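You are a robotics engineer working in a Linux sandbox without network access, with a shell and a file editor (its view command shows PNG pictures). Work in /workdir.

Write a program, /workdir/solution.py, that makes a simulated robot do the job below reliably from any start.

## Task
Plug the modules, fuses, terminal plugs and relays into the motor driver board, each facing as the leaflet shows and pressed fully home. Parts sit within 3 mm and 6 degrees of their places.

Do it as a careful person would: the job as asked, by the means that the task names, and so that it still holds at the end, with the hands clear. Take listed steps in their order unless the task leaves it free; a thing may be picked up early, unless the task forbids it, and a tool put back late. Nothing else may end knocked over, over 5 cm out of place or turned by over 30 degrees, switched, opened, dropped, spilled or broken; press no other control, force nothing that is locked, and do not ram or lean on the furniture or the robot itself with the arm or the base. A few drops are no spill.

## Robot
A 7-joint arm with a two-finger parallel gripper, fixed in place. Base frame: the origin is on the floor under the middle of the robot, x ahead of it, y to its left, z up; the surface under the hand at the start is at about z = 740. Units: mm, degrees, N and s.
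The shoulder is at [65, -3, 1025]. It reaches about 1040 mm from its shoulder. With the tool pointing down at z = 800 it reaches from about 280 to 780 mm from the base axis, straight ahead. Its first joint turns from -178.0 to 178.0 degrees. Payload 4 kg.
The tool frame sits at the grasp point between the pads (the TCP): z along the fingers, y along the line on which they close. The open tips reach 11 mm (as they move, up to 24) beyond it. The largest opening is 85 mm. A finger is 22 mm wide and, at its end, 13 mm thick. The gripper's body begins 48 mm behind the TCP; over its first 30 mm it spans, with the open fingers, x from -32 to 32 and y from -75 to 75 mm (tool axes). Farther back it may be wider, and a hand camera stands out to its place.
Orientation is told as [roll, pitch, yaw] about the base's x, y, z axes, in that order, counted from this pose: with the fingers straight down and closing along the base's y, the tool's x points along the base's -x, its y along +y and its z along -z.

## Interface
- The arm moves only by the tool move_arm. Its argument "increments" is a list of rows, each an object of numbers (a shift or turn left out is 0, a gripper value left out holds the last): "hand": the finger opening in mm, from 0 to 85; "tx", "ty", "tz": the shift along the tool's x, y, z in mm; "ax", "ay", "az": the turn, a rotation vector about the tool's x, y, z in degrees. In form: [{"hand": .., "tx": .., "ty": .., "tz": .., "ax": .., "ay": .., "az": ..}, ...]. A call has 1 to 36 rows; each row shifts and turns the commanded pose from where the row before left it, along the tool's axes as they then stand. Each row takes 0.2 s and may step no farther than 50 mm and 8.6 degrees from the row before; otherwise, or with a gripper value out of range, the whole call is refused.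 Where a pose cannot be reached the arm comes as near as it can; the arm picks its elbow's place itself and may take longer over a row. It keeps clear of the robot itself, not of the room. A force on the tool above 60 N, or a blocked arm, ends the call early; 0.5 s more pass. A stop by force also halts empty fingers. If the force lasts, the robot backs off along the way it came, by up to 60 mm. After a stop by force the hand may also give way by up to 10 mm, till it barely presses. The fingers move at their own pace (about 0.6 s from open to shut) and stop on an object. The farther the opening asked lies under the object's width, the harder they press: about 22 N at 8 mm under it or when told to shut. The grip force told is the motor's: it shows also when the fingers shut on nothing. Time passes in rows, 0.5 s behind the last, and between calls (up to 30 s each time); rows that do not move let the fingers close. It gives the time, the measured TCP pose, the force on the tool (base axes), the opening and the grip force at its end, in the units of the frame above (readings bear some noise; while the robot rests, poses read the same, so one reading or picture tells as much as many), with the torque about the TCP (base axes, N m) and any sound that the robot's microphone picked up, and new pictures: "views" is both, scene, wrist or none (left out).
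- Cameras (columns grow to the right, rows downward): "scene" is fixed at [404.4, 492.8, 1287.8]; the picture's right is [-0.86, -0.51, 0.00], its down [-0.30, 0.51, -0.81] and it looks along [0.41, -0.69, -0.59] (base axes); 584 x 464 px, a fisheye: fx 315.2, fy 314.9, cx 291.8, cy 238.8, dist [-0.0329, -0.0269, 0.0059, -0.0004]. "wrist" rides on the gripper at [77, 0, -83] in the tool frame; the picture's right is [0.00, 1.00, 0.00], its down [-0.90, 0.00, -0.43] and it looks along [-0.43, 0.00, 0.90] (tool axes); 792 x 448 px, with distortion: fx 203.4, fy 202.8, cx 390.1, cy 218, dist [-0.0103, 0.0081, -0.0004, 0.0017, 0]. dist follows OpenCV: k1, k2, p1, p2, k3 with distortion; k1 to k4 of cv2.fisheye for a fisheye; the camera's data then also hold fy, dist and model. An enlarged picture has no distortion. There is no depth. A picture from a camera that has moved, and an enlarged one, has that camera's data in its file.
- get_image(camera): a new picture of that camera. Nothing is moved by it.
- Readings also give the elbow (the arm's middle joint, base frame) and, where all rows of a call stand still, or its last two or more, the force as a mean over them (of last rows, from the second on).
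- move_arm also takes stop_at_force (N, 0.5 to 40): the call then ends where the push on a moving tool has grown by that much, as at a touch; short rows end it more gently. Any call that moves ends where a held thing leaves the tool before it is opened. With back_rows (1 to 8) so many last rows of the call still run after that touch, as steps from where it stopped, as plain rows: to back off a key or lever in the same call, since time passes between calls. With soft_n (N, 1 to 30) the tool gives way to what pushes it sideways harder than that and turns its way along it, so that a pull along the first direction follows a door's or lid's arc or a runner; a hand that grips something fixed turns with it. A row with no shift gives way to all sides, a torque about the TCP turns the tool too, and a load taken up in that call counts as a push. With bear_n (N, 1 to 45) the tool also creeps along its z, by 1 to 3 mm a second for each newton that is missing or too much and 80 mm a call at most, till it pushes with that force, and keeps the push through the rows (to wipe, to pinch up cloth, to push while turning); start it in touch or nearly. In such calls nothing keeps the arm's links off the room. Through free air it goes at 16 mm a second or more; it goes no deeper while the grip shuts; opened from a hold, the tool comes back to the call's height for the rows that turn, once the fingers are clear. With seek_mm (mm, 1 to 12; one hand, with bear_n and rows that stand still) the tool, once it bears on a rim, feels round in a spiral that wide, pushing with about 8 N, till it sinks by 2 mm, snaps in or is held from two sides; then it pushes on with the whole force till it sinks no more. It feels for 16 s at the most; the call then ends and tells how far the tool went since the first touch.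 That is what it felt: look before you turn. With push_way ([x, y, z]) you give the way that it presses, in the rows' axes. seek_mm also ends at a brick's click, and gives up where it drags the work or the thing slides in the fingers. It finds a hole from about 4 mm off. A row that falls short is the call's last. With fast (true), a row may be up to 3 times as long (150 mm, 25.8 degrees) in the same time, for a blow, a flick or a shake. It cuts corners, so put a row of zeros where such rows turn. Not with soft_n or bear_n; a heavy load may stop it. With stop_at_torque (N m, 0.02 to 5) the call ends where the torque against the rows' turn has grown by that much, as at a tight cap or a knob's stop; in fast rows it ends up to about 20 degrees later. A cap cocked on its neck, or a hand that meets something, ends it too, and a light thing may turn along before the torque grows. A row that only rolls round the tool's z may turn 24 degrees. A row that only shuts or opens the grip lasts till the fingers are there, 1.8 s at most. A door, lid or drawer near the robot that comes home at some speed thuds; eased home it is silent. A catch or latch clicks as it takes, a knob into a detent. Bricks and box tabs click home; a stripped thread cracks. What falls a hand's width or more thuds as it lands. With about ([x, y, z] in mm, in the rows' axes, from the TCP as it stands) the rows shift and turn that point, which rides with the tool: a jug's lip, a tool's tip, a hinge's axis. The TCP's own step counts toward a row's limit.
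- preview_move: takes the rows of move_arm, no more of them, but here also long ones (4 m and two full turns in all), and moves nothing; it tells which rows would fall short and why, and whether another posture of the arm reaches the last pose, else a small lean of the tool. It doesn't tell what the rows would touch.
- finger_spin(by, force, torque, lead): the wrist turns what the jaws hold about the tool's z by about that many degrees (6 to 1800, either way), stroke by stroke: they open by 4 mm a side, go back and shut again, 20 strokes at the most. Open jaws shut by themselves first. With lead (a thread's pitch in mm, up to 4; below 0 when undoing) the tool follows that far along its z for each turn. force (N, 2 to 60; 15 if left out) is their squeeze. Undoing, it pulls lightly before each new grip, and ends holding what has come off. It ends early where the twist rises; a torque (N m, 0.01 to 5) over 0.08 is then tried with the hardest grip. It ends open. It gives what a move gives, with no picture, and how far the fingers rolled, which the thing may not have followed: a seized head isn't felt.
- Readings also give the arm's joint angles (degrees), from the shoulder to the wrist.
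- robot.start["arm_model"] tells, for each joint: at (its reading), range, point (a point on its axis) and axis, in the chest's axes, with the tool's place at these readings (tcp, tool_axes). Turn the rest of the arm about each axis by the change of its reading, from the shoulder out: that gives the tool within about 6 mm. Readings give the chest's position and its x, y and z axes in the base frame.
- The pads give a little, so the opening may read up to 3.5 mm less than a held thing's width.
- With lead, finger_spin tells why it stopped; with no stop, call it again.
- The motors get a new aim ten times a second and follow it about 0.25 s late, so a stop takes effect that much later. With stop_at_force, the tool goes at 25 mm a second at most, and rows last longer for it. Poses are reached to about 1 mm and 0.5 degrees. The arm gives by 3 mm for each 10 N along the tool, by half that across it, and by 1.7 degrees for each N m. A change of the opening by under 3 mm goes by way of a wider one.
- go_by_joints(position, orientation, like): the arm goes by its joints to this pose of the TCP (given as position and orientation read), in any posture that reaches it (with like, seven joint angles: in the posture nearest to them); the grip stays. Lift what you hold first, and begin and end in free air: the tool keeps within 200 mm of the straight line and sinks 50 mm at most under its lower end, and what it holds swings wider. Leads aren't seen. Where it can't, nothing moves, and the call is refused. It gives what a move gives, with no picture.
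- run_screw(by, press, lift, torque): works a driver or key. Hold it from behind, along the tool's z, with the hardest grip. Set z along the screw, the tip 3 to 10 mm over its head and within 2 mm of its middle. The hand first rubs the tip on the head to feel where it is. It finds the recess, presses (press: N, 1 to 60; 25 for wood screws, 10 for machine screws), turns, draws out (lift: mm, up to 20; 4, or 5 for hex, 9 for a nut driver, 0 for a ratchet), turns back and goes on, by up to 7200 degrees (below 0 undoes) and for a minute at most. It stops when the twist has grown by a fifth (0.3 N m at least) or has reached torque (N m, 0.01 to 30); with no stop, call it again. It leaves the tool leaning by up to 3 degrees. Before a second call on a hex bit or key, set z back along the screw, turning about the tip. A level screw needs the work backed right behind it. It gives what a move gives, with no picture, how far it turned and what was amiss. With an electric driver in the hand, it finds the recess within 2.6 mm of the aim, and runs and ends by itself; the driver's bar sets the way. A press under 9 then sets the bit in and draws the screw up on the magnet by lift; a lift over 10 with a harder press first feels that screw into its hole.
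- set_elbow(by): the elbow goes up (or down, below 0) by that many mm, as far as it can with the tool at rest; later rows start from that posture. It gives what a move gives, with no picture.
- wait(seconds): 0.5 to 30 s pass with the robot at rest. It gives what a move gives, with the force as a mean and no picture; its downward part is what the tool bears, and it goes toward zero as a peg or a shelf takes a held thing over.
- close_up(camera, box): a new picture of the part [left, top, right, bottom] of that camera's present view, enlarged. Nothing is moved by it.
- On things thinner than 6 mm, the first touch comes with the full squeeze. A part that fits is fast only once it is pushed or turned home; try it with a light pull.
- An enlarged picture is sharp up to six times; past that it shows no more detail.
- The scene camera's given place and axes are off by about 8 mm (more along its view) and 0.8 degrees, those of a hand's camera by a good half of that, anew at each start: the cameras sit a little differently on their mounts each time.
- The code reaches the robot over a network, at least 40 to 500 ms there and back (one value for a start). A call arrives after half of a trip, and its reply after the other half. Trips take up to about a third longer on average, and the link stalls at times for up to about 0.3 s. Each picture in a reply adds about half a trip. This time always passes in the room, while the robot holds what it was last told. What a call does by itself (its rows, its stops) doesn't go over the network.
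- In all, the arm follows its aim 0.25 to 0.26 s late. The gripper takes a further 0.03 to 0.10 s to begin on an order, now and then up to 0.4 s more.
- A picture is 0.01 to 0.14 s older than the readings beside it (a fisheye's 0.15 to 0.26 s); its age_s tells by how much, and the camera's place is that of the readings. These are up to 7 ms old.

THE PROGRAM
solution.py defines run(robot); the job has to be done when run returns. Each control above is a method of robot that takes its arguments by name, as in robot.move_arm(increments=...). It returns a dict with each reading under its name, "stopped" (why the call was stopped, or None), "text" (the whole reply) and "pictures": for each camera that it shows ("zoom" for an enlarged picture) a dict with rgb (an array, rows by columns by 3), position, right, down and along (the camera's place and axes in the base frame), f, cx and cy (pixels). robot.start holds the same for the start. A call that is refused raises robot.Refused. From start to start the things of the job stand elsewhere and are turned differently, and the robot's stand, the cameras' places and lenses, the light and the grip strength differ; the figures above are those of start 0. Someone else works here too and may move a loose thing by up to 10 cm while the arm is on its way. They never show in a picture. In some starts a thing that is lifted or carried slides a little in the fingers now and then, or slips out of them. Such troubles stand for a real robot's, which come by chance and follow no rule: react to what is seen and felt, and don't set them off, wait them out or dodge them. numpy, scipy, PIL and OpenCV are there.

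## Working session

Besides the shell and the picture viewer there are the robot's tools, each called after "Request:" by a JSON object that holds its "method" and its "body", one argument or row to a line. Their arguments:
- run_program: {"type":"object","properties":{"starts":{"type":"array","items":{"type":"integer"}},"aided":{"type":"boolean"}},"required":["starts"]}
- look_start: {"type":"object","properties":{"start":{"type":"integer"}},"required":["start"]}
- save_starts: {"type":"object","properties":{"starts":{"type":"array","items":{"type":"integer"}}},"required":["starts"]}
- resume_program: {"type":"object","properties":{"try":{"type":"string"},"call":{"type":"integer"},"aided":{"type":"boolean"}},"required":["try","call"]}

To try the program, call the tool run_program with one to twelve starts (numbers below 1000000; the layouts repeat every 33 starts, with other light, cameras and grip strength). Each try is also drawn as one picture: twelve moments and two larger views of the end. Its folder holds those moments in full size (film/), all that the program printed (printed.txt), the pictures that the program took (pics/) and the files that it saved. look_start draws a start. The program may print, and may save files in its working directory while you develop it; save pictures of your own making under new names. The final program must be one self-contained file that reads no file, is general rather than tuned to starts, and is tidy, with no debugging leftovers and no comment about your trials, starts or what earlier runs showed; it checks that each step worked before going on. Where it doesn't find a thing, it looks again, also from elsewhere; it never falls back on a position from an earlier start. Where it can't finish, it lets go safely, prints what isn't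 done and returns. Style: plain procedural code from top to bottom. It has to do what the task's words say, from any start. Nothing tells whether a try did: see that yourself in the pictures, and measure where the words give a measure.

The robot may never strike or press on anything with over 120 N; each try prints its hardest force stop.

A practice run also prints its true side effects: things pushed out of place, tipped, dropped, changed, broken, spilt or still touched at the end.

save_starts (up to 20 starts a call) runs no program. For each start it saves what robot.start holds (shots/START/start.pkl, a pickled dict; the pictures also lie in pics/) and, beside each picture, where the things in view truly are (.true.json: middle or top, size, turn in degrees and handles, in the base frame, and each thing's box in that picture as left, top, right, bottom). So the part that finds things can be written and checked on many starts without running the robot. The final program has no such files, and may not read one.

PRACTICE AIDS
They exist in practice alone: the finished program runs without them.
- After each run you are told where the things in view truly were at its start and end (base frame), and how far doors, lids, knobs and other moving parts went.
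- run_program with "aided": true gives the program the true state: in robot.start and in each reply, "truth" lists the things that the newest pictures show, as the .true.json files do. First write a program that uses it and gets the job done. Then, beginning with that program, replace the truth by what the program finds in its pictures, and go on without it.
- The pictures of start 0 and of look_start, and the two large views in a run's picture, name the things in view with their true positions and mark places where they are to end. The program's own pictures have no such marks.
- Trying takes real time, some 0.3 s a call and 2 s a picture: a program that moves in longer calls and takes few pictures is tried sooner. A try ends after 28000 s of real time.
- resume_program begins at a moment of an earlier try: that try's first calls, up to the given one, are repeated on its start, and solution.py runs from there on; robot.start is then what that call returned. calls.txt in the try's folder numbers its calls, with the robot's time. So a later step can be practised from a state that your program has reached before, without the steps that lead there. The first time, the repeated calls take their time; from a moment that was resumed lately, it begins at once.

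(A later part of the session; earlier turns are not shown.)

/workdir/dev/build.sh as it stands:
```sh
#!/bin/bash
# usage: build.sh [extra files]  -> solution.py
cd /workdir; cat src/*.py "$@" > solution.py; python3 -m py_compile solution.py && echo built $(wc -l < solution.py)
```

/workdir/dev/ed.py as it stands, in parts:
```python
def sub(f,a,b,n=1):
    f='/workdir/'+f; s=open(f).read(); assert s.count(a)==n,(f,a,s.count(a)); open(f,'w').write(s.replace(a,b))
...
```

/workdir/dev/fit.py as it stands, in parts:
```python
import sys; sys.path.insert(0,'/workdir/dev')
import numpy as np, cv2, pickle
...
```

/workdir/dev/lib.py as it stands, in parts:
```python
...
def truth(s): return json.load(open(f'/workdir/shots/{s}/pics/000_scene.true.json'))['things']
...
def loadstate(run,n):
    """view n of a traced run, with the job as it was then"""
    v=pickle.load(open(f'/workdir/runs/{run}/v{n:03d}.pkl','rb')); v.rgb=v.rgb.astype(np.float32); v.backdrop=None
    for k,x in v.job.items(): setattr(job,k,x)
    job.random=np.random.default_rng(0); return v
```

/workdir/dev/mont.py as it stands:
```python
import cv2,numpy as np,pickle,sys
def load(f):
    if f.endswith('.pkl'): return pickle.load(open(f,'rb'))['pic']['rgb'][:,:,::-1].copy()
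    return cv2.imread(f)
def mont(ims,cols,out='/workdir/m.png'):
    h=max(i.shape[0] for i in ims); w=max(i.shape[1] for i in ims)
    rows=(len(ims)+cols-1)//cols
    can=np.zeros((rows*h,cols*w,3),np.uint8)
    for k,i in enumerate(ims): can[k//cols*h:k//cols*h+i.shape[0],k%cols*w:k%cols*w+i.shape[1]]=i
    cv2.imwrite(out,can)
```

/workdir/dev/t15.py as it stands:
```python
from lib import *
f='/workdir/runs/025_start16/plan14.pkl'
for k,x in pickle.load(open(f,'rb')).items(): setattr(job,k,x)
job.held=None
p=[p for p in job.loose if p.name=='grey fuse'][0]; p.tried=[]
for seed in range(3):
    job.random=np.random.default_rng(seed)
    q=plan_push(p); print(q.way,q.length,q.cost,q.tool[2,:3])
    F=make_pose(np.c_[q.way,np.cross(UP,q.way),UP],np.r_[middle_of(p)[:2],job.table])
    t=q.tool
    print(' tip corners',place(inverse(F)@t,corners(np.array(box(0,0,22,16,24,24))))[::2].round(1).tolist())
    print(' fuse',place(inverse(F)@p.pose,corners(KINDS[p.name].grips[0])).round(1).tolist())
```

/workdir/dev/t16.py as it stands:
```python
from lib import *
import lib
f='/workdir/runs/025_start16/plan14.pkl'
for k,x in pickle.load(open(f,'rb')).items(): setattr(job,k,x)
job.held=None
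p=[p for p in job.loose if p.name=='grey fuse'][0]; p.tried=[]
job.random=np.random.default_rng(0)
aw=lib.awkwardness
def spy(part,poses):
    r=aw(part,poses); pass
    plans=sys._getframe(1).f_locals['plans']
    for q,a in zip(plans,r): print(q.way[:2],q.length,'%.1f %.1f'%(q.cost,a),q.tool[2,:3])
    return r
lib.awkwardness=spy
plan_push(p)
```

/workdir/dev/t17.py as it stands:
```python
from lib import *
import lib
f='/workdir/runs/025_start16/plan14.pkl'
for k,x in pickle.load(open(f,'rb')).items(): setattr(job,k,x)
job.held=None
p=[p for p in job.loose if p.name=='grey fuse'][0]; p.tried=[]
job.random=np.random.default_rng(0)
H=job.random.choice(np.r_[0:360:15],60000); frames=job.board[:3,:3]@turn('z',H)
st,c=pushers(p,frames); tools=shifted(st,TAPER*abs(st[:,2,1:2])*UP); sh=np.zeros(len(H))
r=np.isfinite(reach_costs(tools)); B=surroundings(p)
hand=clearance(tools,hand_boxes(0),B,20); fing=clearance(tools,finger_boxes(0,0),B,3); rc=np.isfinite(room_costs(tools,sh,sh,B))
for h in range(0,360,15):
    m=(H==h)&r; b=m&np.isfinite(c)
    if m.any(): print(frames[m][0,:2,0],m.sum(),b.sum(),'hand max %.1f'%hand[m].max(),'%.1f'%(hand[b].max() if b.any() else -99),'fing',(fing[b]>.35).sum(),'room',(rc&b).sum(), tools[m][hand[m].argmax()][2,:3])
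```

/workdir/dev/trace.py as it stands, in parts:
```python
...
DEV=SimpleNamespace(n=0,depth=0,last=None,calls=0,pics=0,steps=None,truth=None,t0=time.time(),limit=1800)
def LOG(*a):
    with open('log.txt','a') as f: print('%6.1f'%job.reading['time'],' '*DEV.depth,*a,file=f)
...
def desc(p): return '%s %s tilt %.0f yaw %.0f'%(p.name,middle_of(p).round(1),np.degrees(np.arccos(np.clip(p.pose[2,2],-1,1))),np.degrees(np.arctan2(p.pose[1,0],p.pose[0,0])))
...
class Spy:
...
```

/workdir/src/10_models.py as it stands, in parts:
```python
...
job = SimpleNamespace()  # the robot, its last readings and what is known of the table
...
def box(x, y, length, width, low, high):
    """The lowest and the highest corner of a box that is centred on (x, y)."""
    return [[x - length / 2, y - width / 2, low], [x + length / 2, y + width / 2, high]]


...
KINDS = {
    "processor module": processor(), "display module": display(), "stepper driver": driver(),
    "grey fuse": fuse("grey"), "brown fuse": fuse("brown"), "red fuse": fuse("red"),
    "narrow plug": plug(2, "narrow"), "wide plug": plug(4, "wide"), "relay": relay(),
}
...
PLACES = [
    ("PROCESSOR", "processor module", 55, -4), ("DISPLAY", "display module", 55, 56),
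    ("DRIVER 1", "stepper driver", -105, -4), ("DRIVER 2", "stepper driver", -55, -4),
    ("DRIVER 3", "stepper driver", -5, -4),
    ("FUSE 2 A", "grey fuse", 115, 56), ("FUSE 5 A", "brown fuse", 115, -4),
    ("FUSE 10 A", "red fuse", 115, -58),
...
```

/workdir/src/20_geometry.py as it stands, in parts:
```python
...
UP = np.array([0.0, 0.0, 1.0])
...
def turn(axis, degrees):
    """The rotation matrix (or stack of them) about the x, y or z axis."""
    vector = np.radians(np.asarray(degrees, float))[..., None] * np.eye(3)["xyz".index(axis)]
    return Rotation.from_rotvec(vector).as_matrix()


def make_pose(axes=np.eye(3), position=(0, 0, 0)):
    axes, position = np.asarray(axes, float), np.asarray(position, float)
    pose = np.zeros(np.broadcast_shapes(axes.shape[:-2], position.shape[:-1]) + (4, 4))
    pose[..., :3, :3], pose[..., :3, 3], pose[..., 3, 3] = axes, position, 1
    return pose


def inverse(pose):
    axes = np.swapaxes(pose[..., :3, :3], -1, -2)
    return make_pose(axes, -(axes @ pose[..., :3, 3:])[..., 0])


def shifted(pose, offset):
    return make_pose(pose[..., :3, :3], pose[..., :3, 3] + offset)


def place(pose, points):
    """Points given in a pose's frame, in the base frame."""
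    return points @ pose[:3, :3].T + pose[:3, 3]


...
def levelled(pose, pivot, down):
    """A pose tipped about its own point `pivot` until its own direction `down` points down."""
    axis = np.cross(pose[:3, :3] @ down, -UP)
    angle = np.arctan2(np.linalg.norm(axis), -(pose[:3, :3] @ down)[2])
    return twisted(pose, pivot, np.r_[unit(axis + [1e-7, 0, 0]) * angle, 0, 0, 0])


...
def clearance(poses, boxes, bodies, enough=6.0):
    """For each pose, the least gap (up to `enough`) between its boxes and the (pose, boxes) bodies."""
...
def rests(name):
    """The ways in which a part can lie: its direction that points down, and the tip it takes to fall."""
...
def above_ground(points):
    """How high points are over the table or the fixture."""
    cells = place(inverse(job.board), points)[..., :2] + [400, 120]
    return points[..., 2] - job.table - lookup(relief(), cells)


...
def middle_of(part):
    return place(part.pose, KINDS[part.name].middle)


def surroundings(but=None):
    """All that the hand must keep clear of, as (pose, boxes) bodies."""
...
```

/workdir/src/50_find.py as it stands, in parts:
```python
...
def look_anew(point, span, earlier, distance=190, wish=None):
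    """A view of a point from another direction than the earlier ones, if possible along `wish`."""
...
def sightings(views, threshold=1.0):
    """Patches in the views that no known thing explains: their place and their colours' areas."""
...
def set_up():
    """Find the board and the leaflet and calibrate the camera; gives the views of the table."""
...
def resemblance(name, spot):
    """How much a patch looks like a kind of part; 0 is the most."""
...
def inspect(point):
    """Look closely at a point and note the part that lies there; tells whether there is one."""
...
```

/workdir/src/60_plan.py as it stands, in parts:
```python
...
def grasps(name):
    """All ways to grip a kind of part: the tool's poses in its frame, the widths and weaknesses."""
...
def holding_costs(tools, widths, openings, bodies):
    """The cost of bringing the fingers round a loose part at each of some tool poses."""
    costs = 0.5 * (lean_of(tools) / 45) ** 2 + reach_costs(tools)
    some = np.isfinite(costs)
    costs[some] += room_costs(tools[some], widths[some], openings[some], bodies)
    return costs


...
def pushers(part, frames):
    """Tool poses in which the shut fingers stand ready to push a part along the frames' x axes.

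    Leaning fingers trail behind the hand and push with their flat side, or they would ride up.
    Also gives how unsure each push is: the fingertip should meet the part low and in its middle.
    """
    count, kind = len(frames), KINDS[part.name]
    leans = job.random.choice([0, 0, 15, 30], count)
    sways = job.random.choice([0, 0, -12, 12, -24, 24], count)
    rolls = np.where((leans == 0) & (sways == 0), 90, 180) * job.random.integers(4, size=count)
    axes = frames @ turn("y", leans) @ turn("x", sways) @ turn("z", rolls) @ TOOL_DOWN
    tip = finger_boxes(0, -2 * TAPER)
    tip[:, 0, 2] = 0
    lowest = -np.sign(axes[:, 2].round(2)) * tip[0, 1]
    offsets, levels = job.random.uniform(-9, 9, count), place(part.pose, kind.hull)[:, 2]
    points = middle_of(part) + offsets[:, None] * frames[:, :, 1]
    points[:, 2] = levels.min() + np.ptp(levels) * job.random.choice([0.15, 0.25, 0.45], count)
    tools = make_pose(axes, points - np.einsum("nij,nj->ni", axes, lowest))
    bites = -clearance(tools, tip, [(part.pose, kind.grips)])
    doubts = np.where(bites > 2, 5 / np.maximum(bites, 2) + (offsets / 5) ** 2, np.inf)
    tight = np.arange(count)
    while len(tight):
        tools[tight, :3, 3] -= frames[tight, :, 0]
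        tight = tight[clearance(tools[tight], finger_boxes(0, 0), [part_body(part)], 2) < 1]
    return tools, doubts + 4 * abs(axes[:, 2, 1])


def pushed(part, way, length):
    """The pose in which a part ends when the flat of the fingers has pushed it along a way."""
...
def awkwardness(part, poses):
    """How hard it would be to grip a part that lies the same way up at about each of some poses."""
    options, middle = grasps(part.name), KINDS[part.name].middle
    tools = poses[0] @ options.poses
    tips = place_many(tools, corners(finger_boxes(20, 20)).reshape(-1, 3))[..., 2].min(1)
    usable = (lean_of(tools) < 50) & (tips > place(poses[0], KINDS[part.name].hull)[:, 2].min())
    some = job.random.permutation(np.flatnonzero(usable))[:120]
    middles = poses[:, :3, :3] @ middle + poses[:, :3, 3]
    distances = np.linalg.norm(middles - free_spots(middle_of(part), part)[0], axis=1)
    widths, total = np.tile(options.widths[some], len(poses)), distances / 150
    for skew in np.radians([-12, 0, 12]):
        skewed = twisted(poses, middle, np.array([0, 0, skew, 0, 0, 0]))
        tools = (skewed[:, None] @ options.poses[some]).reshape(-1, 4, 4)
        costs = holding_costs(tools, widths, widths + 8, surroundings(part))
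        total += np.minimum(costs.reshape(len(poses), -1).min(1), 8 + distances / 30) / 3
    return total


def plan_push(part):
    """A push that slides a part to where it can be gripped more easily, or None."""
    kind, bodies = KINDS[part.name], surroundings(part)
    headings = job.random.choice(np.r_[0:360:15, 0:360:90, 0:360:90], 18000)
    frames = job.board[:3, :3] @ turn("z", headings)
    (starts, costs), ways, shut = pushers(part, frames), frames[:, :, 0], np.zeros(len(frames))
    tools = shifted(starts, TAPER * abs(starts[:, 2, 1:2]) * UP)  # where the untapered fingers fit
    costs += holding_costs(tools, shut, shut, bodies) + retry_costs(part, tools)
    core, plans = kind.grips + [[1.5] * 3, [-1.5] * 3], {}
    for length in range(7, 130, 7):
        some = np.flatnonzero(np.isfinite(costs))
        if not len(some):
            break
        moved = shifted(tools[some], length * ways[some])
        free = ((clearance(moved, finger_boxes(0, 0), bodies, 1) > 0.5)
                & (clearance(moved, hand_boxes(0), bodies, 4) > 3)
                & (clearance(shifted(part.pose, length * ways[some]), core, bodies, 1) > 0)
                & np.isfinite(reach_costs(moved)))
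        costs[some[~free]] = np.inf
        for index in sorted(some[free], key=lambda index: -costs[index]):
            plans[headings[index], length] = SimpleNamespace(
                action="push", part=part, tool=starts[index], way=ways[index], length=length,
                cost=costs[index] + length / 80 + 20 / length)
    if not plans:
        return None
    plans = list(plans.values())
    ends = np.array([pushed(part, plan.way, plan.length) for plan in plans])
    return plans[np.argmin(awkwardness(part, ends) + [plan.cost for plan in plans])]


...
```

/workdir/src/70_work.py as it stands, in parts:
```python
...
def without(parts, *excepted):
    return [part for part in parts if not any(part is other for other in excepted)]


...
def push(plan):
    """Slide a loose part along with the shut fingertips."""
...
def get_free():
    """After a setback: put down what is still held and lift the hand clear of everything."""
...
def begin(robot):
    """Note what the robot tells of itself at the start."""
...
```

```bash
cd /workdir/dev; export OMP_NUM_THREADS=1; cat > /tmp/e6.py <<'E'
import sys; sys.path.insert(0,'/workdir/dev')
from ed import *
sub('src/60_plan.py','''    leans = job.random.choice([0, 0, 15, 30], count)
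    sways = job.random.choice([0, 0, -12, 12, -24, 24], count)
''','''    leans = np.maximum(job.random.uniform(-12, 30, count), 0)
    sways = job.random.uniform(-48, 48, count) * (job.random.random(count) < 0.7)
''')
sub('src/60_plan.py','doubts + 4 * abs(axes[:, 2, 1])','doubts + (leans / 25) ** 2 + 3 * abs(axes[:, 2, 1])')
sub('src/60_plan.py','0:360:90, 0:360:90], 18000)','0:360:90, 0:360:90], 30000)')
E
python3 /tmp/e6.py; python3 t17.py; time python3 t16.py | awk '{print $0}' | sort -t' ' -k5 | head -70;  python3 t15.py
```

```text
[-0. -1.] 614 391 hand max 16.5 16.5 fing 391 room 113 [ 0.    0.38 -0.92]
[ 0.26 -0.97] 601 354 hand max 6.0 3.2 fing 354 room 1 [ 0.    0.32 -0.95]
[ 0.5  -0.87] 549 304 hand max -1.5 -1.6 fing 304 room 0 [ 0.    0.26 -0.97]
[ 0.71 -0.71] 448 269 hand max -5.8 -8.7 fing 269 room 0 [ 0.    0.28 -0.96]
[ 0.87 -0.5 ] 353 259 hand max -16.2 -16.2 fing 259 room 0 [ 0.    0.26 -0.97]
[ 0.97 -0.26] 219 189 hand max -29.7 -29.7 fing 189 room 0 [ 0.    0.36 -0.93]
[0.71 0.71] 172 156 hand max 8.8 8.5 fing 156 room 14 [-0.09  0.59 -0.8 ]
[0.5  0.87] 367 315 hand max 11.5 11.5 fing 315 room 31 [-0.2   0.53 -0.83]
[0.26 0.97] 539 401 hand max 2.1 1.0 fing 401 room 0 [-0.24  0.4  -0.88]
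[0. 1.] 531 354 hand max -1.3 -5.1 fing 354 room 0 [-0.33  0.35 -0.88]
[-0.26  0.97] 640 401 hand max 4.3 -1.9 fing 401 room 0 [-0.39  0.28 -0.88]
[-0.5   0.87] 609 324 hand max -0.7 -1.7 fing 324 room 0 [-0.47  0.2  -0.86]
[-0.71  0.71] 673 379 hand max -6.6 -11.3 fing 379 room 0 [ 0.49 -0.09 -0.87]
[-0.87  0.5 ] 720 463 hand max -9.7 -14.2 fing 463 room 0 [ 0.47 -0.01 -0.88]
[-0.97  0.26] 656 433 hand max -13.4 -16.5 fing 433 room 0 [-0.39  0.03 -0.92]
[-1.  0.] 637 439 hand max -8.4 -8.4 fing 439 room 0 [ 0.49  0.33 -0.81]
[-0.97 -0.26] 542 365 hand max 6.3 6.3 fing 365 room 5 [-0.46 -0.52 -0.72]
[-0.87 -0.5 ] 662 417 hand max 11.8 11.8 fing 417 room 26 [ 0.28  0.52 -0.81]
[-0.71 -0.71] 631 425 hand max 20.0 19.7 fing 425 room 84 [-0.14 -0.47 -0.87]
[-0.5  -0.87] 708 467 hand max 20.0 20.0 fing 467 room 164 [ 0.    0.44 -0.9 ]
[-0.26 -0.97] 626 416 hand max 20.0 20.0 fing 416 room 176 [ 0.    0.43 -0.9 ]
[-0.97 -0.26] 56 10.6 22.5 [-0.48 -0.51 -0.72]
[-0.97 -0.26] 49 10.6 22.7 [-0.48 -0.51 -0.72]
[-0.97 -0.26] 42 10.6 22.9 [-0.48 -0.51 -0.72]
[-0.97 -0.26] 35 10.6 23.0 [-0.48 -0.51 -0.72]
[-0.97 -0.26] 28 10.6 23.2 [-0.48 -0.51 -0.72]
[-0.97 -0.26] 21 10.8 23.4 [-0.48 -0.51 -0.72]
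[-0.97 -0.26] 14 11.2 23.6 [-0.48 -0.51 -0.72]
[-0.71 -0.71] 28 6.6 23.7 [ 0.12  0.51 -0.85]
[-0.97 -0.26] 7 12.5 23.7 [-0.48 -0.51 -0.72]
[-0.71 -0.71] 14 6.1 23.8 [ 0.17  0.53 -0.83]
[-0.71 -0.71] 21 5.7 23.8 [ 0.17  0.53 -0.83]
[-0.71 -0.71] 7 6.7 23.9 [ 0.23  0.39 -0.89]
[-0.26 -0.97] 7 6.4 24.0 [ 0.    0.41 -0.91]
[0.71 0.71] 7 10.3 24.0 [ 0.    0.54 -0.84]
[-0. -1.] 7 6.0 24.1 [ 0.    0.33 -0.94]
[-0.26 -0.97] 14 5.0 24.1 [ 0.    0.41 -0.91]
[0.71 0.71] 14 9.0 24.1 [ 0.    0.54 -0.84]
[0.71 0.71] 21 9.1 24.1 [ 0.    0.58 -0.81]
[-0.26 -0.97] 21 4.7 24.2 [ 0.    0.41 -0.91]
[-0.26 -0.97] 28 4.5 24.3 [ 0.    0.41 -0.91]
[-0.5  -0.87] 28 5.2 24.0 [ 0.    0.53 -0.85]
[-0.5  -0.87] 35 5.2 24.1 [ 0.    0.53 -0.85]
[-0.5  -0.87] 21 5.4 24.0 [ 0.    0.53 -0.85]
[-0.5  -0.87] 14 5.7 24.0 [ 0.    0.53 -0.85]
[0.5  0.87] 28 5.8 23.9 [-0.13  0.55 -0.82]
[0.5  0.87] 35 5.8 23.9 [-0.13  0.55 -0.82]
[0.5  0.87] 21 6.0 23.9 [-0.13  0.55 -0.82]
[0.5  0.87] 42 6.3 23.9 [-0.11  0.58 -0.81]
[0.5  0.87] 14 6.3 23.9 [-0.13  0.55 -0.82]
[-0.5  -0.87] 7 6.5 23.9 [ 0.15  0.34 -0.93]
[0.5  0.87] 49 7.3 24.0 [-0.07  0.54 -0.84]
[-0.5  -0.87] 42 7.3 24.1 [-0.   -0.56 -0.83]
[0.5  0.87] 7 7.7 23.9 [-0.13  0.55 -0.82]
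[-0.87 -0.5 ] 7 8.2 23.8 [ 0.32  0.51 -0.8 ]
[-0.87 -0.5 ] 21 9.5 23.6 [ 0.29  0.57 -0.77]
[-0.87 -0.5 ] 14 9.9 23.7 [ 0.29  0.57 -0.77]
[-0.26 -0.97  0.  ] 28 4.500830890787126 [ 0.    0.41 -0.91]
 tip corners [[-13.0, -1.4, 1.1], [-13.0, 13.2, 7.7], [-35.0, -1.4, 1.1], [-35.0, 13.2, 7.7]]
 fuse [[4.0, 9.0, 4.0], [13.1, 0.7, 4.6], [4.2, 8.8, -0.0], [13.3, 0.6, 0.6], [-8.5, -4.9, 4.0], [0.6, -13.1, 4.6], [-8.4, -5.0, -0.0], [0.7, -13.3, 0.6]]
[-0.26 -0.97  0.  ] 28 4.524704786658048 [ 0.    0.43 -0.9 ]
 tip corners [[-13.0, 0.8, 1.1], [-13.0, 15.2, 7.9], [-35.0, 0.8, 1.1], [-35.0, 15.2, 7.9]]
 fuse [[4.0, 9.0, 4.0], [13.1, 0.7, 4.6], [4.2, 8.8, -0.0], [13.3, 0.6, 0.6], [-8.5, -4.9, 4.0], [0.6, -13.1, 4.6], [-8.4, -5.0, -0.0], [0.7, -13.3, 0.6]]
[-0.26 -0.97  0.  ] 28 4.831617212785763 [ 0.    0.49 -0.87]
 tip corners [[-13.0, 0.7, 1.1], [-13.0, 14.7, 8.9], [-35.0, 0.7, 1.1], [-35.0, 14.7, 8.9]]
 fuse [[4.0, 9.0, 4.0], [13.1, 0.7, 4.6], [4.2, 8.8, -0.0], [13.3, 0.6, 0.6], [-8.5, -4.9, 4.0], [0.6, -13.1, 4.6], [-8.4, -5.0, -0.0], [0.7, -13.3, 0.6]]
real	0m6.447s
user	0m5.953s
sys	0m0.494s
```

```bash
cd /workdir/dev; export OMP_NUM_THREADS=1; python3 - <<'E'
from lib import *
im=np.full((1100,1500,3),255,np.uint8); im2=im.copy()
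T=truth(16); print(T[0]); print([t for t in T if 'leaf' in t['name']])
for s in range(20):
    T=truth(s); print(s,len(T),[ (t['centre'],t['yaw']) for t in T if 'leaf' in t['name']], sorted([round(np.hypot(t['centre'][0]-60,t['centre'][1])) for t in T if 'leaf' not in t['name']])[-3:])
E
cat t10.py | head -40
```

```text
{'name': 'plug-in relay', 'centre': [728.0, 203.0, 761.0], 'size': [22.0, 28.0, 42.0], 'yaw': 48.0, 'tilt': 0, 'foot_top_z': [740.0, 782.0], 'box': [120, 446, 139, 469]}
[{'name': 'leaflet', 'centre': [844.0, -41.0, 873.0], 'size': [420.0, 193.0, 265.0], 'yaw': -90.0, 'tilt': 0, 'foot_top_z': [740.0, 1005.0], 'box': [66, 299, 233, 473]}]
0 14 [] [776, 798, 818]
1 15 [] [768, 788, 815]
2 15 [] [688, 724, 747]
3 16 [([840.0, 22.0, 873.0], -93.0)] [658, 749, 764]
4 14 [([845.0, 208.0, 873.0], -97.0)] [691, 750, 875]
5 15 [] [692, 763, 767]
6 14 [] [677, 710, 810]
7 15 [] [662, 729, 754]
8 15 [] [750, 768, 785]
9 16 [([862.0, 160.0, 873.0], -80.0)] [672, 677, 739]
10 14 [] [683, 726, 839]
11 15 [] [706, 727, 851]
12 15 [] [733, 778, 807]
13 16 [([859.0, 49.0, 873.0], -86.0)] [655, 706, 834]
14 13 [] [655, 659, 679]
15 16 [([861.0, 6.0, 873.0], -93.0)] [678, 690, 720]
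16 16 [([844.0, -41.0, 873.0], -90.0)] [685, 698, 797]
17 14 [] [776, 841, 899]
18 15 [] [726, 727, 898]
19 15 [] [736, 763, 804]
from lib import *
import lib
def scatter(name,rng,area=(140,90)):
    kind=KINDS[name]; R=rests(name); w=np.array([t for _,t in R]); w=w**2/(w**2).sum()
    while True:
        down,_=R[rng.choice(len(R),p=w)]
        pose=levelled(make_pose(position=-kind.middle),kind.middle,down); pose=shifted(pose,-place(pose,kind.hull)[:,2].min()*UP)
        pose=job.board@make_pose(turn('z',rng.uniform(0,360)),[*rng.uniform(-1,1,2)*area,0.05])@pose
        p=SimpleNamespace(name=name,pose=pose,failed=[],lead=200,confirmed=False)
        if clearance(pose[None],kind.solid,surroundings())[0]>0: return p
def stage(i):
    job.loose=[]; job.fitted=[SimpleNamespace(name=s[1],pose=seat_of(s)) for s in PLACES[:i]]; job.todo=PLACES[i:]
if __name__=='__main__':
  loadstate('019_start9',30); job.held=None; print(job.board[:3,3]); rng=np.random.default_rng(1)
  for i in (0,1,3,6,9,11,13):
    stage(i); name=PLACES[i][1]; o=grasps(name); ok=0; N=30; t=time.time(); cs=[]
    for k in range(N):
        p=scatter(name,rng); job.loose=[p]
        c=(picking_costs(p,p.pose@o.poses,o.widths,o.widths+4)+o.weakness).min(); cs.append(c); job.loose=[]
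    cs=np.array(cs); print(name,len(o.poses),'grippable',np.isfinite(cs).mean().round(2),'median cost',np.median(cs).round(1),'t',round((time.time()-t)/N,2))
```

```bash
cd /workdir/dev; export OMP_NUM_THREADS=1; cat > t18.py <<'E'
from lib import *
import re
seen={}
for d in sorted(glob.glob('/workdir/runs/0*/job.pkl')):
    s=int(re.search(r'start(\d+)',d).group(1)); j=pickle.load(open(d,'rb'))
    if j.get('leaflet') is not None: seen[s]=j
im=np.full((800,1400,3),255,np.uint8); im2=im.copy()
for s,j in sorted(seen.items()):
    T=[t for t in truth(s) if 'leaf' not in t['name']]; P=np.array([t['centre'] for t in T]); L=place(inverse(j['leaflet']),P)
    gap=np.hypot(np.maximum(abs(L[:,0])-210,0),np.maximum(np.maximum(-L[:,1],L[:,1]-193),0))
    print(s,j['board'][:2,3],j['leaflet'][:2,3],np.sort(gap)[:3].round())
    for p,l in zip(P,L):
        cv2.circle(im,(int(700+l[0]),int(200-l[1])),3,(0,0,255),-1); cv2.circle(im2,(int(700-p[1]),int(1000-p[0])),3,(0,0,255),-1)
cv2.rectangle(im,(490,200),(910,7),(0,0,0),1)
for r in (750,800,850,900): cv2.circle(im2,(700,940),r,(0,0,0),1)
cv2.imwrite('/workdir/m.png',np.vstack([im[:650],im2]))
E
python3 t18.py
```

```text
0 [614.71  74.87] [782.68 171.47] [ 60.  87. 120.]
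1 [614.29 124.42] [778.75  21.95] [ 51. 113. 165.]
2 [564.3   24.49] [760.47   1.48] [71. 85. 86.]
4 [564.88 174.51] [749.57 199.24] [32. 67. 73.]
5 [564.25  74.96] [771.88  39.19] [65. 68. 79.]
7 [564.82 -24.33] [753.87 -46.92] [43. 47. 63.]
9 [564.32 124.97] [770.28 143.44] [ 51.  75. 108.]
10 [564.42 174.94] [774.52 209.63] [47. 83. 95.]
11 [615.07  24.82] [773.01 -13.09] [38. 58. 58.]
12 [564.91  74.46] [749.6   30.22] [46. 53. 58.]
14 [615.2   24.15] [820.35  68.04] [ 87. 109. 123.]
16 [565.22 -25.01] [751.27 -41.45] [41. 52. 79.]
17 [614.81 174.87] [807.13  64.35] [37. 40. 73.]
19 [614.5  -74.73] [ 803.86 -161.31] [49. 49. 86.]
```

View /workdir/m.png

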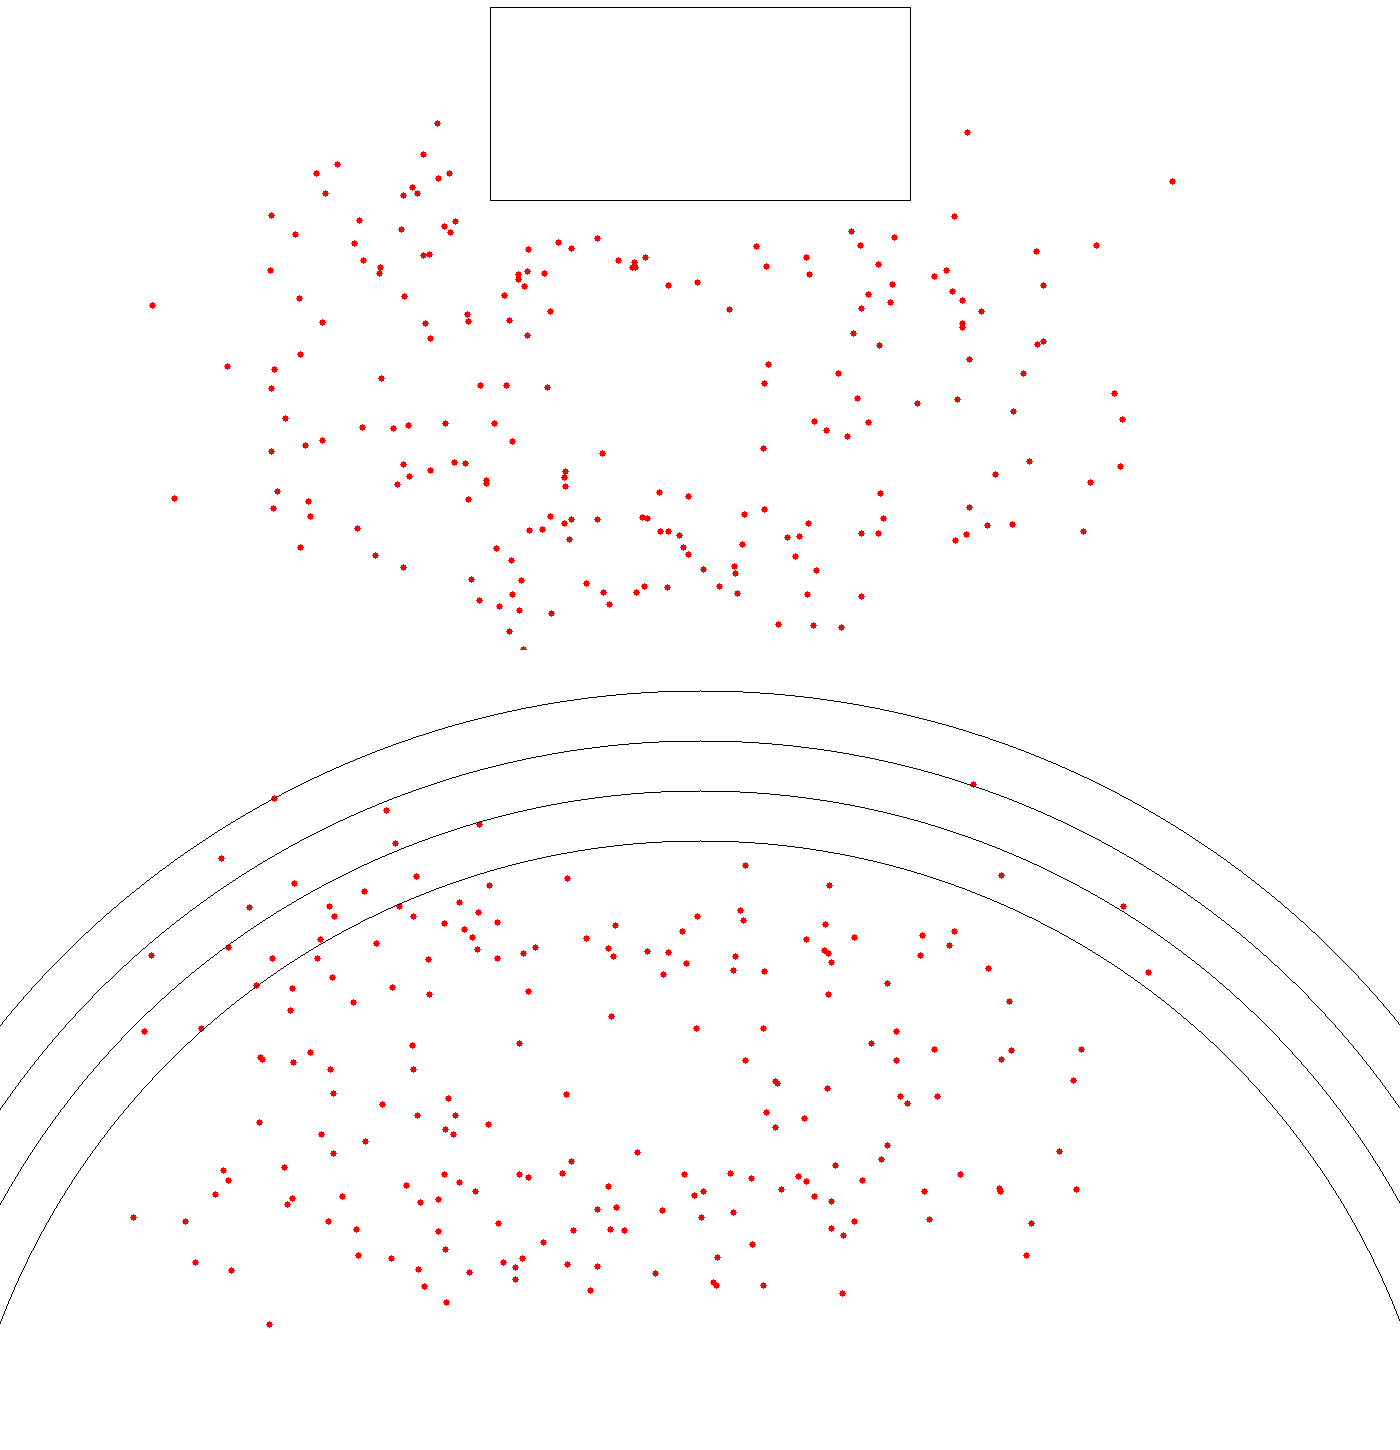

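```bash
cd /workdir/dev; export OMP_NUM_THREADS=1; cat > t19.py <<'E'
from lib import *
import re
seen={}
for d in sorted(glob.glob('/workdir/runs/0*/job.pkl')):
    s=int(re.search(r'start(\d+)',d).group(1)); j=pickle.load(open(d,'rb'))
    if j.get('leaflet') is not None: seen[s]=j
loadstate('025_start16',30); job.held=None; job.fitted=[]; job.todo=list(PLACES)
rng=np.random.default_rng(int(sys.argv[1])); 
def lay(name,P):
    kind=KINDS[name]; R=rests(name); w=np.array([t for _,t in R])**2
    if 'fuse' not in name and rng.random()<.75:
        pose=make_pose(position=-kind.middle)
    else:
        down,_=R[rng.choice(len(R),p=w/w.sum())]; pose=levelled(make_pose(position=-kind.middle),kind.middle,down)
    pose=shifted(pose,-place(pose,kind.hull)[:,2].min()*UP)
    return SimpleNamespace(name=name,pose=make_pose(turn('z',rng.uniform(0,360)),[P[0],P[1],job.table])@pose,tried=[],lead=200,confirmed=False)
def grippable(p):
    o=grasps(p.name); return np.isfinite(holding_costs(p.pose@o.poses,o.widths,o.widths+4,surroundings(p)).min())
n=0; res=Counter(); REP=int(sys.argv[2])
for s,j in sorted(seen.items()):
    job.board,job.leaflet,job.table=j['board'],j['leaflet'],j['table']
    for t in truth(s):
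        P=np.array(t['centre']); L=place(inverse(job.leaflet),P); r=np.hypot(P[0]-60,P[1])
        gap=np.hypot(max(abs(L[0])-210,0),max(-L[1],L[1]-193,0))
        if 'leaf' in t['name'] or (r<740 and gap>55) or P[2]-above_ground(P)>job.table+1: continue
        for k in range(REP):
            name=PLACES[rng.integers(15)][1]; p=lay(name,P); job.loose=[p]
            if grippable(p): res['grip']+=1; continue
            out='dead'; hist=[]
            for step in range(4):
                q=plan_push(p)
                if q is None: out='nopush'; break
                p.pose=pushed(p,q.way,q.length); hist.append('L%d %s'%(q.length,q.tool[2,:2]))
                if grippable(p): out='push%d'%(step+1); break
            res[out]+=1; print(s,name,P[:2],'r %.0f gap %.0f'%(r,gap),out,hist,flush=True)
print({k:round(v/REP/len(seen),3) for k,v in res.items()})
E
(python3 t19.py 1 8 > /tmp/a1.txt &  python3 t19.py 2 8 > /tmp/a2.txt; wait); cat /tmp/a1.txt /tmp/a2.txt | cut -c1-170
```

```text
Still running in the background as job /tmp/bash_jobs.1000/aec66551d51e (pid 2459).
```

```bash
cat /tmp/bash_jobs.1000/aec66551d51e/rc 2>/dev/null; pgrep -af t19; cat /tmp/a1.txt /tmp/a2.txt | cut -c1-170
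```

```text
0
0 red fuse [622. 499.] r 752 gap 209 push1 ['L56 [0.24 0.  ]']
0 stepper driver [743. 451.] r 818 gap 87 push1 ['L70 [ 0.27 -0.3 ]']
0 relay [703. 472.] r 798 gap 129 push1 ['L91 [ 0.31 -0.23]']
0 stepper driver [703. 472.] r 798 gap 129 push1 ['L84 [-0.37  0.  ]']
1 brown fuse [767. 406.] r 815 gap 173 push1 ['L91 [-0.46  0.  ]']
1 relay [767. 406.] r 815 gap 173 push1 ['L56 [ 0.19 -0.38]']
1 red fuse [619. 556.] r 788 gap 353 push1 ['L84 [ 0.35 -0.  ]']
1 relay [774. 284.] r 768 gap 51 push1 ['L56 [-0.45  0.01]']
4 brown fuse [792. 479.] r 875 gap 73 push1 ['L126 [0.45 0.48]']
4 relay [792. 479.] r 875 gap 73 push1 ['L126 [0.49 0.52]']
4 stepper driver [792. 479.] r 875 gap 73 push1 ['L42 [ 0.07 -0.58]']
4 wide plug [792. 479.] r 875 gap 73 push1 ['L42 [0.   0.56]']
4 brown fuse [792. 479.] r 875 gap 73 push1 ['L42 [0.   0.52]']
4 grey fuse [792. 479.] r 875 gap 73 push1 ['L126 [0.48 0.49]']
4 brown fuse [699.  53.] r 641 gap 32 push1 ['L77 [0. 0.]']
4 brown fuse [665. 444.] r 750 gap 117 push1 ['L105 [0.16 0.15]']
7 red fuse [702.  92.] r 649 gap 43 push1 ['L49 [0. 0.]']
7 wide plug [711. 380.] r 754 gap 219 push1 ['L56 [-0.27  0.  ]']
9 stepper driver [692. 383.] r 739 gap 51 push1 ['L35 [-0.21  0.  ]']
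11 brown fuse [725.  85.] r 670 gap 38 push3 ['L49 [-0.   -0.27]', 'L7 [-0.23  0.29]', 'L21 [ 0.37 -0.  ]']
11 red fuse [725.  85.] r 670 gap 38 push2 ['L21 [0.18 0.36]', 'L14 [0.   0.28]']
11 brown fuse [725.  85.] r 670 gap 38 push1 ['L7 [0.39 0.03]']
11 narrow plug [ 866. -273.] r 851 gap 58 push1 ['L42 [-0.19 -0.55]']
11 relay [ 866. -273.] r 851 gap 58 push1 ['L28 [0.16 0.59]']
11 relay [ 866. -273.] r 851 gap 58 push1 ['L42 [-0.17 -0.68]']
11 wide plug [ 866. -273.] r 851 gap 58 push1 ['L42 [-0.24 -0.53]']
11 brown fuse [ 866. -273.] r 851 gap 58 push1 ['L28 [-0.1  -0.58]']
12 grey fuse [734. 287.] r 733 gap 53 push1 ['L56 [0.15 0.  ]']
12 wide plug [734. 287.] r 733 gap 53 push1 ['L56 [0.2 0. ]']
12 brown fuse [807. 305.] r 807 gap 67 push1 ['L35 [-0.15  0.37]']
12 stepper driver [807. 305.] r 807 gap 67 push1 ['L42 [-0.22  0.33]']
12 processor module [807. 305.] r 807 gap 67 push1 ['L35 [ 0.19 -0.39]']
12 brown fuse [807. 305.] r 807 gap 67 push1 ['L105 [0.4  0.44]']
12 relay [807. 305.] r 807 gap 67 push1 ['L28 [0.28 0.34]']
12 relay [807. 305.] r 807 gap 67 push1 ['L49 [-0.39  0.28]']
12 red fuse [ 697. -128.] r 650 gap 46 push1 ['L35 [0. 0.]']
16 red fuse [826. 221.] r 797 gap 52 push2 ['L14 [0.3  0.58]', 'L42 [-0.35  0.51]']
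16 red fuse [826. 221.] r 797 gap 52 push2 ['L84 [0.   0.62]', 'L49 [-0.01  0.51]']
16 wide plug [826. 221.] r 797 gap 52 push1 ['L49 [-0.3   0.45]']
16 relay [826. 221.] r 797 gap 52 push1 ['L63 [0.47 0.59]']
16 stepper driver [826. 221.] r 797 gap 52 push1 ['L77 [-0.31 -0.66]']
16 red fuse [826. 221.] r 797 gap 52 push1 ['L42 [ 0.35 -0.38]']
16 relay [826. 221.] r 797 gap 52 push1 ['L35 [ 0.23 -0.54]']
17 stepper driver [852. 426.] r 899 gap 153 push1 ['L35 [-0.2  -0.57]']
17 grey fuse [852. 426.] r 899 gap 153 push1 ['L35 [-0.   -0.58]']
17 grey fuse [840. 314.] r 841 gap 40 nopush ['L28 [-0.  -0.5]', 'L7 [0.   0.64]']
17 brown fuse [840. 314.] r 841 gap 40 nopush ['L28 [0.   0.49]']
17 relay [840. 314.] r 841 gap 40 push1 ['L7 [-0.24 -0.46]']
17 stepper driver [840. 314.] r 841 gap 40 push1 ['L14 [-0.21 -0.46]']
17 stepper driver [759. 336.] r 776 gap 82 push1 ['L49 [-0.34  0.  ]']
19 wide plug [ 678. -448.] r 763 gap 170 push1 ['L70 [-0.3  0. ]']
19 wide plug [ 678. -448.] r 763 gap 170 push1 ['L63 [0.28 0.  ]']
{'push1': 0.411, 'grip': 2.036, 'push3': 0.009, 'push2': 0.027, 'nopush': 0.018}
0 red fuse [ 775. -301.] r 776 gap 262 push1 ['L91 [ 0.31 -0.  ]']
0 brown fuse [743. 451.] r 818 gap 87 push1 ['L98 [ 0.41 -0.15]']
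1 grey fuse [774. 284.] r 768 gap 51 push1 ['L42 [0.37 0.  ]']
4 wide plug [792. 479.] r 875 gap 73 push1 ['L42 [0.   0.52]']
4 relay [792. 479.] r 875 gap 73 push1 ['L42 [0.   0.54]']
4 processor module [792. 479.] r 875 gap 73 push1 ['L35 [-0.   -0.55]']
4 grey fuse [665. 444.] r 750 gap 117 push1 ['L21 [0.28 0.  ]']
5 brown fuse [692. 428.] r 763 gap 207 push1 ['L35 [-0.3  0. ]']
7 red fuse [702.  92.] r 649 gap 43 push1 ['L84 [0. 0.]']
7 narrow plug [711. 380.] r 754 gap 219 push1 ['L56 [0.21 0.  ]']
10 red fuse [695. 549.] r 839 gap 143 push1 ['L42 [-0.39  0.27]']
11 red fuse [725.  85.] r 670 gap 38 push2 ['L21 [-0.19  0.34]', 'L14 [-0.   -0.34]']
11 processor module [ 866. -273.] r 851 gap 58 push1 ['L35 [0.19 0.63]']
11 wide plug [ 866. -273.] r 851 gap 58 push1 ['L49 [0.24 0.55]']
11 processor module [ 866. -273.] r 851 gap 58 nopush ['L28 [0.   0.53]', 'L14 [ 0.   -0.52]', 'L7 [0.   0.61]']
11 narrow plug [ 866. -273.] r 851 gap 58 push1 ['L14 [ 0.31 -0.48]']
11 relay [ 866. -273.] r 851 gap 58 push1 ['L28 [0.2  0.63]']
11 red fuse [ 866. -273.] r 851 gap 58 push1 ['L35 [-0.1  -0.59]']
11 processor module [ 866. -273.] r 851 gap 58 push1 ['L42 [-0.18 -0.53]']
12 red fuse [734. 287.] r 733 gap 53 push1 ['L49 [0.19 0.  ]']
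12 narrow plug [807. 305.] r 807 gap 67 push1 ['L42 [-0.25  0.3 ]']
12 relay [807. 305.] r 807 gap 67 push1 ['L35 [ 0.1  -0.38]']
12 grey fuse [807. 305.] r 807 gap 67 push1 ['L35 [0.   0.42]']
12 red fuse [807. 305.] r 807 gap 67 push1 ['L105 [0.41 0.46]']
12 narrow plug [ 697. -128.] r 650 gap 46 push1 ['L42 [0. 0.]']
16 stepper driver [826. 221.] r 797 gap 52 push1 ['L49 [-0.31  0.44]']
16 stepper driver [826. 221.] r 797 gap 52 push1 ['L49 [-0.33  0.41]']
16 narrow plug [826. 221.] r 797 gap 52 push1 ['L49 [-0.26  0.44]']
16 relay [826. 221.] r 797 gap 52 push2 ['L14 [0.35 0.5 ]', 'L28 [-0.34  0.61]']
17 grey fuse [852. 426.] r 899 gap 153 push1 ['L42 [0.28 0.55]']
17 processor module [840. 314.] r 841 gap 40 push1 ['L7 [0.26 0.41]']
17 stepper driver [840. 314.] r 841 gap 40 push1 ['L56 [0.49 0.45]']
17 display module [840. 314.] r 841 gap 40 nopush ['L35 [-0.46 -0.55]']
17 narrow plug [840. 314.] r 841 gap 40 push1 ['L98 [-0.49 -0.57]']
17 stepper driver [840. 314.] r 841 gap 40 push1 ['L7 [-0.23 -0.45]']
17 grey fuse [ 765. -129.] r 717 gap 37 push1 ['L35 [0.26 0.  ]']
17 grey fuse [759. 336.] r 776 gap 82 push1 ['L35 [-0.33  0.  ]']
19 stepper driver [ 744. -423.] r 804 gap 101 push1 ['L70 [-0.32 -0.22]']
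{'grip': 2.161, 'push1': 0.304, 'push2': 0.018, 'nopush': 0.018}
```

```bash
cd /workdir/dev; export OMP_NUM_THREADS=1; cat > /tmp/e7.py <<'E'
import sys; sys.path.insert(0,'/workdir/dev')
from ed import *
sub('src/60_plan.py','''    widths, total = np.tile(options.widths[some], len(poses)), distances / 150
''','''    column = np.array([box(0, 0, 1, 1, 130, 300)])
    headroom = clearance(make_pose(position=middles), column, surroundings(part), 120)
    hopeless = 20 + distances / 30 - headroom / 10
    widths, total = np.tile(options.widths[some], len(poses)), distances / 150
''')
sub('src/60_plan.py','8 + distances / 30) / 3','hopeless) / 3')
E
python3 /tmp/e7.py; python3 t15.py | grep -v '^ '; cat > x_far.py <<'E'

def run(robot):
    DEV.t0=time.time(); begin(robot); job.robot=Spy(robot)
    try:
        views=set_up()
        far=[s for s in sightings(views) if np.linalg.norm((s.point-job.shoulder)[:2])>690 and max(resemblance(n,s) for n in KINDS)>-1.2]
        for s in far: inspect(s.point)
        for p in sorted(job.loose,key=lambda p:-np.linalg.norm((middle_of(p)-job.shoulder)[:2]))[:4]:
            for k in range(3):
                if p is None or np.linalg.norm((middle_of(p)-job.shoulder)[:2])<735: break
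                q=plan_push(p)
                if q is None: break
                m=middle_of(p); known=without(job.loose,p); name=p.name
                try: push(q)
                except Setback: get_free(); look_again(p)
                p=next((o for o in without(job.loose,*known) if o.name==name),None)
                if p: LOG('RESULT',name,'from',m.round(),'way',q.way[:2],'L',q.length,'up',q.tool[2,:3],'along %.1f aside %.1f'%((middle_of(p)-m)@q.way,(middle_of(p)-m)@np.cross(UP,q.way)),desc(p))
    except Exception: LOG(traceback.format_exc())
_la=look_again
def look_again(part):
    global search_for
    sf=search_for
    def near_only(name,near=None):
        views=[]; point=np.r_[near[:2],job.table+8]
        for span in (200,300):
            try: views.append(look_anew(point,span,views,distance=.4*span+150,wish=-UP))
            except Setback: continue
            for s in sorted(sightings(views),key=lambda s:np.linalg.norm(s.point-point))[:2]:
                if resemblance(name,s)>-1.5 and inspect(s.point) and job.loose[-1].name==name: return
    job.loose=without(job.loose,part); known=list(job.loose); point=middle_of(part)
    if not (inspect(point) and job.loose[-1].name==part.name): near_only(part.name,point)
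    for o in without(job.loose,*known):
        if o.name==part.name: o.tried=part.tried
E
cd ..; dev/build.sh dev/trace.py dev/x_far.py
```

```text
[0.5  0.87 0.  ] 42 6.279890600917771 [-0.11  0.58 -0.81]
[0.5  0.87 0.  ] 35 6.545929546333932 [-0.12  0.57 -0.81]
[0.5  0.87 0.  ] 21 6.267913687978737 [-0.18  0.56 -0.81]
built 2548
```

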